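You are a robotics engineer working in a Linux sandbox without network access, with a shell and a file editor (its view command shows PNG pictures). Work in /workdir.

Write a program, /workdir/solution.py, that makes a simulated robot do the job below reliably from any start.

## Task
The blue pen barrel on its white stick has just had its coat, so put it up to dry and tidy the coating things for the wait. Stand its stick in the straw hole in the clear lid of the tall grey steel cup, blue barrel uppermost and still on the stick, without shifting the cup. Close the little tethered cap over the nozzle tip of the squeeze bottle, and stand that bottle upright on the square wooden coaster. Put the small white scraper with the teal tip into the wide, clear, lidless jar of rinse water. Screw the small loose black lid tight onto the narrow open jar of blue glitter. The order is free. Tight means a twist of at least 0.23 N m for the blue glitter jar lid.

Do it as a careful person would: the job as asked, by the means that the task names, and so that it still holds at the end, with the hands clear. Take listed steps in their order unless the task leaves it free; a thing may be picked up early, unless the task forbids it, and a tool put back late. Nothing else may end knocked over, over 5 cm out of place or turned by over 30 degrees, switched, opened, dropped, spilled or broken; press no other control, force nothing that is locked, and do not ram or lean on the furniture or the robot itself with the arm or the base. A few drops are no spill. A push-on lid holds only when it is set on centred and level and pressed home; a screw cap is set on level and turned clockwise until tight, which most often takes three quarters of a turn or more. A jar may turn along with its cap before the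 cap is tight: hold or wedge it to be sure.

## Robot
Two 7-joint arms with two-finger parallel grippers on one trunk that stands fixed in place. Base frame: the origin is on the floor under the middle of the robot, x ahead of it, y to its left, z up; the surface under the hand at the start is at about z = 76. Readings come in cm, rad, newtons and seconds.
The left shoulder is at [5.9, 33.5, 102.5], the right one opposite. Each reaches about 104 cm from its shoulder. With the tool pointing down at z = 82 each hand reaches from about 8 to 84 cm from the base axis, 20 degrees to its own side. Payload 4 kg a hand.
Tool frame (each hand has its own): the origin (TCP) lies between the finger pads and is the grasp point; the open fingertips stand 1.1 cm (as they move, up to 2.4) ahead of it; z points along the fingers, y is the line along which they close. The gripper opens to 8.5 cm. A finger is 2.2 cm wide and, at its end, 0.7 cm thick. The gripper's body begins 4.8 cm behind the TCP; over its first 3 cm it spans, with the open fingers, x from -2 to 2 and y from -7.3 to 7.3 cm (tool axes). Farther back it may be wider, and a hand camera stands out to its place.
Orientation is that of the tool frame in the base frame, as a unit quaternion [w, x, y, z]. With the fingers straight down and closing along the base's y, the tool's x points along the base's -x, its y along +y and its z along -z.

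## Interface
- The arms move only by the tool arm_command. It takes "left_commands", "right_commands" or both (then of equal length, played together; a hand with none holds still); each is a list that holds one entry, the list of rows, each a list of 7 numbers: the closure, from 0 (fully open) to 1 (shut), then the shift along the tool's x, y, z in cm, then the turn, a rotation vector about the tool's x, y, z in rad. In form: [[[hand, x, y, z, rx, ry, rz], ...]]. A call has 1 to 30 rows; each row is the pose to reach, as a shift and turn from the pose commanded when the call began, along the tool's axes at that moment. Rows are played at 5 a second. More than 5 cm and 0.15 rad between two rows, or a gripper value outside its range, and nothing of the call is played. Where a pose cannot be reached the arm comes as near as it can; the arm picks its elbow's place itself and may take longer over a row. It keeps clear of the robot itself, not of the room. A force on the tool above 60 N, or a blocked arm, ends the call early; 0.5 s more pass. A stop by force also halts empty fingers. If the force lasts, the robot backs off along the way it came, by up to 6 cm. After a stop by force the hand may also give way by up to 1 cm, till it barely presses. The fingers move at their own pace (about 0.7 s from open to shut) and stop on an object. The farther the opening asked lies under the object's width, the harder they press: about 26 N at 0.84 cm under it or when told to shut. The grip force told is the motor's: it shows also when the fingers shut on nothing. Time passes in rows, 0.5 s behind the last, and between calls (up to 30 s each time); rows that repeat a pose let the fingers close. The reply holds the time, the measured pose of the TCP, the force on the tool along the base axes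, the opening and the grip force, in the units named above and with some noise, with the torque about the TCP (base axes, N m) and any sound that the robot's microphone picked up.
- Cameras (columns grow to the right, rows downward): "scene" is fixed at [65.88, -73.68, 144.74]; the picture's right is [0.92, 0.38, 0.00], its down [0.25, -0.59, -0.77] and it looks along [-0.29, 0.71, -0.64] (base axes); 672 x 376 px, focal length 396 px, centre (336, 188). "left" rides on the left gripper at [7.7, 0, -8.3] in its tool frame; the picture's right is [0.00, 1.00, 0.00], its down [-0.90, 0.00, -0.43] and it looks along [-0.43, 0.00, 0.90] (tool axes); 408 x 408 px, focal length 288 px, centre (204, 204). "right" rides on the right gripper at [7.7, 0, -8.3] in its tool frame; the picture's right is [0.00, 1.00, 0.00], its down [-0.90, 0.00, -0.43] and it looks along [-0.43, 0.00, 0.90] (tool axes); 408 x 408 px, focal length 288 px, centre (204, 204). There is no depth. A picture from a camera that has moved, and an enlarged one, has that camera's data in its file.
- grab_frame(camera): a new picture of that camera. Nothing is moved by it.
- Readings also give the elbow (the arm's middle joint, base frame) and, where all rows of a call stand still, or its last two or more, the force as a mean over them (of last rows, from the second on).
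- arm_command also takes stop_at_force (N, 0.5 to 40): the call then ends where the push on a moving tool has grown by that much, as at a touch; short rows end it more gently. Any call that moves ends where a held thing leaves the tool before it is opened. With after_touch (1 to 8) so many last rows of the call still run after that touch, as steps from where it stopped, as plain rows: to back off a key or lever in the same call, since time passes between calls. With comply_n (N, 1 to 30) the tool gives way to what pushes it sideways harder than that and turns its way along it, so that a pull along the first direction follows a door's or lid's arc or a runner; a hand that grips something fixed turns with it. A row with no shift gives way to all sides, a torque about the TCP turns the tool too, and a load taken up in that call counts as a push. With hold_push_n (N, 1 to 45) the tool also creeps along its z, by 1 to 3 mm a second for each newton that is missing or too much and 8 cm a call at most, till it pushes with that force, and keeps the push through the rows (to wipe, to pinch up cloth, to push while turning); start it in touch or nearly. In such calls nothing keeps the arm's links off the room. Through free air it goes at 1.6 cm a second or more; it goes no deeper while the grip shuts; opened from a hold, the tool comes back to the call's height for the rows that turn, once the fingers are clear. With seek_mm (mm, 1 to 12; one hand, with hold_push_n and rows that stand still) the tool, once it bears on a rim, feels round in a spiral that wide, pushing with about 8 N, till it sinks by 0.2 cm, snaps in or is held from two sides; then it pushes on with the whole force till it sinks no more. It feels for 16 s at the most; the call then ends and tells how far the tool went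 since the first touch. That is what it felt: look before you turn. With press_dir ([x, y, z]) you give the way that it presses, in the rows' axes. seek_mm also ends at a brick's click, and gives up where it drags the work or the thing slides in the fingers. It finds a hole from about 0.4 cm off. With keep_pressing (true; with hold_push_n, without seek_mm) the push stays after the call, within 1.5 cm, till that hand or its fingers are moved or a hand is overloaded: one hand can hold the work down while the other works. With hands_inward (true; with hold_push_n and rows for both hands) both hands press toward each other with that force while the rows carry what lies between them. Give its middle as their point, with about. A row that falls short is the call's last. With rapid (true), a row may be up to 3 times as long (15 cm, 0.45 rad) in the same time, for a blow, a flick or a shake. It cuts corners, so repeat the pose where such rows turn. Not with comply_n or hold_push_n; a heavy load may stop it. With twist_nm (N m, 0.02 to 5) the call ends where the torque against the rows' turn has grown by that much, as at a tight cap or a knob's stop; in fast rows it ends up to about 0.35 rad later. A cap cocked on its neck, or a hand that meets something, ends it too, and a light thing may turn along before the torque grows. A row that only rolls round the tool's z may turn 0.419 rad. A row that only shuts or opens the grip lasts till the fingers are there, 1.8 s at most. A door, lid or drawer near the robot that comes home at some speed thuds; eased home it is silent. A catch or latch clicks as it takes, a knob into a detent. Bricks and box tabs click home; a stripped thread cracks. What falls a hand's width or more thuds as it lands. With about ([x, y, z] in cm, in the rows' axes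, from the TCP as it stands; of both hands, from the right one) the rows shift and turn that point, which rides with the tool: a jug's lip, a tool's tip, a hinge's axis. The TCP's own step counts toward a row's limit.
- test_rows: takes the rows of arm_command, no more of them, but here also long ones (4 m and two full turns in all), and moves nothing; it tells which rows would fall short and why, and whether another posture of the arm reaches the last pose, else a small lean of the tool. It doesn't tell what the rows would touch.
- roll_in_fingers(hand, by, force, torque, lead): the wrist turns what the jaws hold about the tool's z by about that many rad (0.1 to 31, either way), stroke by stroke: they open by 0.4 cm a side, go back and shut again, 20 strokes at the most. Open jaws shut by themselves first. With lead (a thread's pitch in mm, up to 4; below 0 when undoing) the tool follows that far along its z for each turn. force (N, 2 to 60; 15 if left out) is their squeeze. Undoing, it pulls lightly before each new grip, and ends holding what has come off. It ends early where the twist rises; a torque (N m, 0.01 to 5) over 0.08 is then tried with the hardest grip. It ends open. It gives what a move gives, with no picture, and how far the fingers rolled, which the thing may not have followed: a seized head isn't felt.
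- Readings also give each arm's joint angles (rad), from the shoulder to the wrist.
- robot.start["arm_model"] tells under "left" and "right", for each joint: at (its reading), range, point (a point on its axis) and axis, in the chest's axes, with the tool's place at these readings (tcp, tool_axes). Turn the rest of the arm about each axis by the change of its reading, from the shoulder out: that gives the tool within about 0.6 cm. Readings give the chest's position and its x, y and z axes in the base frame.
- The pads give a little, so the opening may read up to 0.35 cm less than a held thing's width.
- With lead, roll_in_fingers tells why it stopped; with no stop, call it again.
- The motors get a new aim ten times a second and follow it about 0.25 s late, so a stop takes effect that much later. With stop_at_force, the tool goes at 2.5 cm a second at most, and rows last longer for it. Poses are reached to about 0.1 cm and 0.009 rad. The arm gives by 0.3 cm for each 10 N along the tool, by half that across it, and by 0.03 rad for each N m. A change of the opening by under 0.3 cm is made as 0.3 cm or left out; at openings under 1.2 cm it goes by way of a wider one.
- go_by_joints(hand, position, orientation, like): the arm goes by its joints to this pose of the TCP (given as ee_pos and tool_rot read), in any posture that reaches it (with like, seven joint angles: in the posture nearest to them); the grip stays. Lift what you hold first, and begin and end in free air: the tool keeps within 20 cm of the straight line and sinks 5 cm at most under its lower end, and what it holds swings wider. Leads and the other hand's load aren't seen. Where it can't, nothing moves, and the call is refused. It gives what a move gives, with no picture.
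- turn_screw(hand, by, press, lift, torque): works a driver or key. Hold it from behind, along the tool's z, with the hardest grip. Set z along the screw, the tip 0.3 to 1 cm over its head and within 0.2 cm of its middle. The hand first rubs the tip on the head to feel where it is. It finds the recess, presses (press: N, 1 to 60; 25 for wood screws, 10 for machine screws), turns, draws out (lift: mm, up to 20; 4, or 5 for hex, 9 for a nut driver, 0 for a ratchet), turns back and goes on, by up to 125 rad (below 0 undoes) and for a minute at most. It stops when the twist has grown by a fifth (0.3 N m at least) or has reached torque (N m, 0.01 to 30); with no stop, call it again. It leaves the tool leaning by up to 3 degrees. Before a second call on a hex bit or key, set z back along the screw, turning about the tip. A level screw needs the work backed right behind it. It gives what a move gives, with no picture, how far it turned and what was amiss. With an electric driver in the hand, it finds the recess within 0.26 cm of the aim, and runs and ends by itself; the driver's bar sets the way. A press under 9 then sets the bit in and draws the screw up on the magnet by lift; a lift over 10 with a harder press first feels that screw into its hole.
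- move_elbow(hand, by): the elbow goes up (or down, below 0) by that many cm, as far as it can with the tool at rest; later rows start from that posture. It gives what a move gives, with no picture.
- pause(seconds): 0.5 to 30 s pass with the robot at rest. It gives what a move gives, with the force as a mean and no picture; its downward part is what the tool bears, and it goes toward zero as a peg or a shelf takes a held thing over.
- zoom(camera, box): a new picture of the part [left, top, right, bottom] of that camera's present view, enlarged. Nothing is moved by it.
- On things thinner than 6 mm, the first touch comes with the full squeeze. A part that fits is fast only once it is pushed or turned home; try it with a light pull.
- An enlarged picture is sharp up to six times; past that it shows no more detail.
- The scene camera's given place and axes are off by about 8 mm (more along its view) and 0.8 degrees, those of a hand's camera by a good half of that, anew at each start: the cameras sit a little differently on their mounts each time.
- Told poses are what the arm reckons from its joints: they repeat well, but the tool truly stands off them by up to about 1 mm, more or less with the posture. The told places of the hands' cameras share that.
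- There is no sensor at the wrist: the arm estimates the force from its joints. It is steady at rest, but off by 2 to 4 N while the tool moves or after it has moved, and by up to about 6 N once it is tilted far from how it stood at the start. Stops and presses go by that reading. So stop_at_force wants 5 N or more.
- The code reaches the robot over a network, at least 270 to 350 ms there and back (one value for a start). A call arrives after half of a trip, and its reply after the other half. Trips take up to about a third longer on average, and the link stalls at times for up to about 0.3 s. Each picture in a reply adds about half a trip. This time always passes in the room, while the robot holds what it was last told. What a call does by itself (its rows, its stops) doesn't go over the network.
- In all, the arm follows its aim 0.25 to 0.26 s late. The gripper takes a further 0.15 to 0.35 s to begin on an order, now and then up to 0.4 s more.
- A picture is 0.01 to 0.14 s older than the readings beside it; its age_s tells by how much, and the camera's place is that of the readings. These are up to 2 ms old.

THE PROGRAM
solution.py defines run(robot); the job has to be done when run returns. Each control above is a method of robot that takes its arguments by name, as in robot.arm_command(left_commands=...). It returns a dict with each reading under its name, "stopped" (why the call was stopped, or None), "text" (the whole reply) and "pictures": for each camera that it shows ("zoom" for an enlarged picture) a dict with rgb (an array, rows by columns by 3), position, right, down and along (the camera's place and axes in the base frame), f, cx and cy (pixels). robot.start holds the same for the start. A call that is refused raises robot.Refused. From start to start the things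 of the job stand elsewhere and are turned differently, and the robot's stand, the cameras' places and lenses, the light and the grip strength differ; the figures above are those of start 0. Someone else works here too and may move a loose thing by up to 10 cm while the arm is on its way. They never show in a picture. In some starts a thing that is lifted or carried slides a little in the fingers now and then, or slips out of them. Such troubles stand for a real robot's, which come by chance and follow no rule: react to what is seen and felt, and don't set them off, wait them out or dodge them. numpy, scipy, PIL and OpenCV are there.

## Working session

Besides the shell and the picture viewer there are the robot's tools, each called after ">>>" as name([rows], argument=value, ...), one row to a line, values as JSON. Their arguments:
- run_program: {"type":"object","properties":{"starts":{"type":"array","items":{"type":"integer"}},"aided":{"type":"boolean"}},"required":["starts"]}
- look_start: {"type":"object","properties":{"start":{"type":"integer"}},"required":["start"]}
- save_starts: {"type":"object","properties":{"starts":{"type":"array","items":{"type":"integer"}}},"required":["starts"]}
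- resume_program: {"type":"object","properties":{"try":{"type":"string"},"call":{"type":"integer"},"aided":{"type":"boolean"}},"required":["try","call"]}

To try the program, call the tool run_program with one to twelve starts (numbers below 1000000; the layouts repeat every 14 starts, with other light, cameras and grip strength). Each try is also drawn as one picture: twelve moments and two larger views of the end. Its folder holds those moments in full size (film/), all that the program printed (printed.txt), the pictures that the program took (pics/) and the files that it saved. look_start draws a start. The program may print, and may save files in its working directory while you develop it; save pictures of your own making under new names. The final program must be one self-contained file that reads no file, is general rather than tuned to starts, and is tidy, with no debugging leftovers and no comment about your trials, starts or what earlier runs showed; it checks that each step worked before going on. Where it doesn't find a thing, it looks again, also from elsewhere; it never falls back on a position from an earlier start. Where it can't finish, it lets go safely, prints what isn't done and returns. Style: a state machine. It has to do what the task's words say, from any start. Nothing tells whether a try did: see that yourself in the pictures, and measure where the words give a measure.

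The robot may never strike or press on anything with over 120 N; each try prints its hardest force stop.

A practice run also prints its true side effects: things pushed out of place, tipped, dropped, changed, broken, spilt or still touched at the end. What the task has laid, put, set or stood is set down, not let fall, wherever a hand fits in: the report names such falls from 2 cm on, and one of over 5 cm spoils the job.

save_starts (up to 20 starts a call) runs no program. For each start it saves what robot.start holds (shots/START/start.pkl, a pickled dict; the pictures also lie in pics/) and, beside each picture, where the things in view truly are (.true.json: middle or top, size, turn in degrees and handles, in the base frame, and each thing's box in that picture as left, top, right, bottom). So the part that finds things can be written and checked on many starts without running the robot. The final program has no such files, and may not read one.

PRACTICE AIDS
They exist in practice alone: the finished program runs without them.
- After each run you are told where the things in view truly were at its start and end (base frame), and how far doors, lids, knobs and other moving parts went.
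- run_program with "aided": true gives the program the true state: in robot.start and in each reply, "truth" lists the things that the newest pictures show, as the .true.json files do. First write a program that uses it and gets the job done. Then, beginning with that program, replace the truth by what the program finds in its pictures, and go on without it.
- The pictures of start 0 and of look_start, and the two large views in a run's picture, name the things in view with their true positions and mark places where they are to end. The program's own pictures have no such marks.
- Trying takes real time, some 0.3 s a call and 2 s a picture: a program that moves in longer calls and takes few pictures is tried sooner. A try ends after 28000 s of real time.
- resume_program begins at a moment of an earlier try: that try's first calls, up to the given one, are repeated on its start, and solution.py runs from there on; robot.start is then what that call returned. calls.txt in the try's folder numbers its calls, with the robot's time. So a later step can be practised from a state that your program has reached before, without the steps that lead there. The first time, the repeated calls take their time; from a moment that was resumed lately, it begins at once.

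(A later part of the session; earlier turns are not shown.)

```bash
cd /workdir; cat dev/trace.py dev/full.py; cat dev/mock.py 2>/dev/null | head -120
```

```text
# ---- development tracing (not part of the final program)
import pickle, time
np.set_printoptions(precision=2, suppress=True, linewidth=220)
TRUTH={}; PICS=[]; NCALL=[0]; TAG=['']; WATCH=[]; _LOG=open('trace.txt','w')
def log(*a): print(*a,file=_LOG,flush=True)
def _short(t):
    return f"{t['name'][-9:]}:{t.get('centre')}"+(f" now={t['now']}" if 'now' in t else '')+(f" y{t['yaw']} t{t.get('tilt')}" if 'yaw' in t else '')
_call=Rig.call
def _traced(self, control, **kw):
    NCALL[0]+=1
    try: r=_call(self, control, **kw)
    except self.robot.Refused as e:
        log(f'[{NCALL[0]}] {control} REFUSED',e); raise
    for t in r.get('truth',[]): TRUTH[t['name']]=dict(t,n=NCALL[0])
    seen=[_short(t) for t in r.get('truth',[]) if t['name'] in WATCH]
    if 'left_ee_pos' in r:
        sides=[kw['hand']] if 'hand' in kw else [s for s in ('left','right') if f'{s}_commands' in kw] or ['left','right']
        extra=[l for l in r['text'].split('\n') if not l.startswith(('left_','right_','chest','clock','left joints','right joints'))]
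        opts={k:v for k,v in kw.items() if k not in('left_commands','right_commands','hand','position','orientation','like')}
        for s in sides:
            a=getattr(self,s)
            log(f"[{NCALL[0]} t={r['clock']}] {control[:3]} {s[0]} p={a.place} F={a.reading('wrist_force')} T={a.reading('ft_torque')} w={a.width} gf={a.reading('finger_force')}"
                  +(f" dq={np.abs(a.posture-kw['like']).max():.2f}" if 'like' in kw else ''),opts or '',[e.split('; the commanded')[0] for e in extra] or '',*seen)
    else: log(f"[{NCALL[0]}] {control} {kw.get('camera','')} #{len(PICS)}",*seen)
    return r
Rig.call=_traced
_pic=Rig.picture
def _kept(self,data,camera):
    p=_pic(self,data,camera); p.index=len(PICS)
    PICS.append(dict(data={k:(v if k!='rgb' else cv2.imencode('.png',np.ascontiguousarray(v,np.uint8))[1]) for k,v in data.items()},camera=camera,balls=p.robot_balls,n=NCALL[0],tag=TAG[0],truth=dict(TRUTH),
        hands={a.side:(a.place,a.frame,a.width) for a in self.arms},held={a.side:(a.held.thing.name,a.held.place,a.held.frame) for a in self.arms if a.held}))
    return p
Rig.picture=_kept
def dump(rig):
    pickle.dump(dict(pics=PICS,mounts={k:l.mount for k,l in rig.lenses.items()},truth=TRUTH),open('dump.pkl','wb'))
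def truth_start(robot):
    for t in robot.start.get('truth',[]): TRUTH[t['name']]=dict(t,n=0)
def T(name,key='centre'): return np.array(TRUTH[name][key],float)

# ---- dev wrapper for the full job
import traceback
NAMES={'water jar':'rinse water jar','glitter jar':'blue glitter jar','bottle':'squeeze bottle','nozzle':'squeeze bottle','black lid':'blue glitter jar lid','coaster':'wooden coaster'}
def true_pose(name,t=None):
    t=t or TRUTH
    c=lambda n:np.array(t[n]['centre'],float)
    try:
        if name=='scraper':
            a=t['silicone scraper']['yaw']*DEG; return c('silicone scraper')-.5*heading(a+np.pi/2),a+3*DEG
        if name=='pen':
            a=(t['pen stick']['yaw']-90)*DEG; return c('pen stick')+(STICK_GRIP-9.5)*heading(a),a
        if name=='cup': return c('clear cup lid')-[0,.4,0],None
        if name=='coaster': return c('wooden coaster'),t['wooden coaster']['yaw']*DEG
        return c(NAMES[name]),None
    except KeyError: return None,None
SHAPE_NAME={id(s):(t.name,i) for t in (*Bench.THINGS,NOZZLE) for i,s in enumerate(t.shapes)}; SHAPE_NAME[id(TIP_CAP)]=('tipcap',0)
_fit=Shape.fit
def _fit_logged(self,pictures,posing,guesses,steps,blur):
    t0=time.process_time(); s=_fit(self,pictures,posing,guesses,steps,blur)
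    name,i=SHAPE_NAME.get(id(self),('?',0)); p,a=true_pose(name)
    err='' if p is None else f' err={(s.place-p)[:2]}'+('' if a is None else f' da={wrap(s.azimuth-a)/DEG:.0f}')
    if name=='tipcap': err=f' open={np.arccos(s.frame[2,2])/DEG:.0f} true={TRUTH.get("bottle tip cap",{}).get("now")}'
    log(f"   fit {name}{i} pics={[q.index for q in pictures] if len(pictures)<5 else len(pictures)} {s.score:.2f}{'' if s.sure else ' UNSURE'} at {s.place}{err} {time.process_time()-t0:.1f}s")
    return s
Shape.fit=_fit_logged
def _wrap_state(cls,name):
    f=getattr(cls,name)
    def g(self,*a,**k):
        TAG[0]=f'{cls.__name__}.{name}'; log(f'== {TAG[0]} cpu={time.process_time():.0f}')
        try: return f(self,*a,**k)
        except Trouble as e: log('!! TROUBLE',e); raise
    g.__name__=name; setattr(cls,name,g)
import inspect
for _c in (*Chore.__subclasses__(),Job):
    for _n,_f in list(vars(_c).items()):
        if inspect.isfunction(_f) and not _n.startswith('_') and _f.__code__.co_argcount==1 and _n not in('lift','run','sinking'): _wrap_state(_c,_n)
_moved={}
_call2=Rig.call
def _watch_moves(self,control,**kw):
    r=_call2(self,control,**kw)
    for t in r.get('truth',[]):
        if 'centre' in t and 'scrap ' not in t['name']+' ' and t['name'] in MOVERS:
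            key=(*t['centre'],t.get('tilt',0)/5,t.get('now',0)/5)
            if t['name'] in _moved and np.abs(np.subtract(key,_moved[t['name']])).max()>0.25: log('   ~~',_short(t))
            if t['name'] not in _moved or np.abs(np.subtract(key,_moved[t['name']])).max()>0.25: _moved[t['name']]=key
    return r
MOVERS={*NAMES.values(),'silicone scraper','pen stick','clear cup lid','bottle tip cap'}
Rig.call=_watch_moves
def run(robot):
    truth_start(robot)
    for t in TRUTH.values():
        if t['name'] in MOVERS: _moved[t['name']]=(*t['centre'],t.get('tilt',0)/5,t.get('now',0)/5); log('   ..',_short(t))
    job=Job(robot)
    try: job.run()
    except Exception: log(traceback.format_exc()); raise
    finally:
        log('END clock',job.rig.readings['clock'],'cpu',time.process_time()); print('clock',job.rig.readings['clock'],'calls',NCALL[0],'pics',len(PICS))
        dump(job.rig)
_mml=cv2.minMaxLoc
def _mml_logged(a):
    r=_mml(a); log(f'   drift {r[1]:.2f} {np.subtract(r[3],10)}'); return r
cv2.minMaxLoc=_mml_logged
"""Kinematic stand-in for planning tests: no physics, blank pictures."""
import pickle, numpy as np, sys
sys.path.insert(0,'/workdir/dev')
from lib0 import Chain, Rot
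class Mock:
    class Refused(Exception): pass
    def __init__(s,n):
        import json
        s.start=pickle.load(open(f'/workdir/shots/{n}/start.pkl','rb'))
        import glob,os
        tr={t['name']:t for f in glob.glob(f'/workdir/shots/{n}/pics/*.true.json') for t in json.load(open(f))['things']}
        if os.path.exists(f'/workdir/runs/006_start{n}/dump.pkl'): tr.update(pickle.load(open(f'/workdir/runs/006_start{n}/dump.pkl','rb'))['truth'])
        tr.setdefault('blue glitter jar lid',dict(name='blue glitter jar lid',centre=[44,20,76.6]))
        s.start['truth']=list(tr.values())
        s.ch={k:Chain(s.start['arm_model'][k],np.array(s.start['chest position'])) for k in('left','right')}
        s.q={k:np.array(s.start[f'{k}_joint angles']) for k in s.ch}; s.w={k:8.5 for k in s.ch}; s.t=0; s.npic=0
    def reply(s,**kw):
        r=dict(stopped=None,text='clock',clock=round(s.t,1),pictures={}); r['chest position']=s.start['chest position']
        for k in s.ch:
            p,R,_,_=s.ch[k].fk(s.q[k])
            r.update({f'{k}_ee_pos':p[0],f'{k}_tool_rot':Rot.from_matrix(R[0]).as_quat(scalar_first=True),f'{k}_joint angles':s.q[k].copy(),f'{k}_gripper_width':s.w[k],
                      f'{k}_wrist_force':[0,0,0],f'{k}_mean force':[0,0,0],f'{k}_ft_torque':[0,0,0],f'{k}_finger_force':0})
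        r.update(kw); return r
    def go_by_joints(s,hand,position,orientation,like):
        s.t+=1+np.abs(s.q[hand]-like).max()/0.35; s.q[hand]=np.array(like); return s.reply()
    def roll_in_fingers(s,**kw): return s.reply()
    def pause(s,seconds): s.t+=seconds; return s.reply()
    def test_rows(s,**kw): return dict(stopped=None,text='ok')
    def arm_command(s,**kw):
        for k in s.ch:
            if f'{k}_commands' in kw:
                rows=np.array(kw[f'{k}_commands'][0]); assert len(rows)<=30
                d=np.diff(np.vstack([np.zeros(7),rows]),axis=0)
                assert np.linalg.norm(d[:,1:4],axis=1).max()<=5 and np.linalg.norm(d[:,4:],axis=1).max()<=.419
                p,R,_,_=s.ch[k].fk(s.q[k])
                for r in rows:
                    q,ok=s.ch[k].ik(p[0]+R[0]@r[1:4],R[0]@Rot.from_rotvec(r[4:]).as_matrix(),s.q[k],margin=0); s.q[k]=q[0]; s.w[k]=8.5*(1-r[0])
                s.t+=1+.2*len(rows)
        return s.reply()
    def pic(s,camera):
        s.npic+=1
        if camera=='scene': return s.start['pictures']['scene']
        p,R,_,_=s.ch[camera].fk(s.q[camera]); p,R=p[0],R[0]
        return dict(position=p+R@[7.7,0,-8.33],right=R@[0,1,0],down=R@[-.9023,0,-.4312],along=R@[-.4312,0,.9023],f=287.8,cx=204,cy=204,rgb=np.zeros((408,408,3),np.uint8))
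    def grab_frame(s,camera): return dict(stopped=None,text='',pictures={camera:s.pic(camera)})
    def zoom(s,camera,box): return dict(stopped=None,text='',pictures={'zoom':s.pic(camera)})
if __name__=='__main__':
    import runpy,os
    os.chdir('/tmp'); m=runpy.run_path('/workdir/solution.py')
    for n in sys.argv[1:]: m['run'](Mock(int(n)))
```

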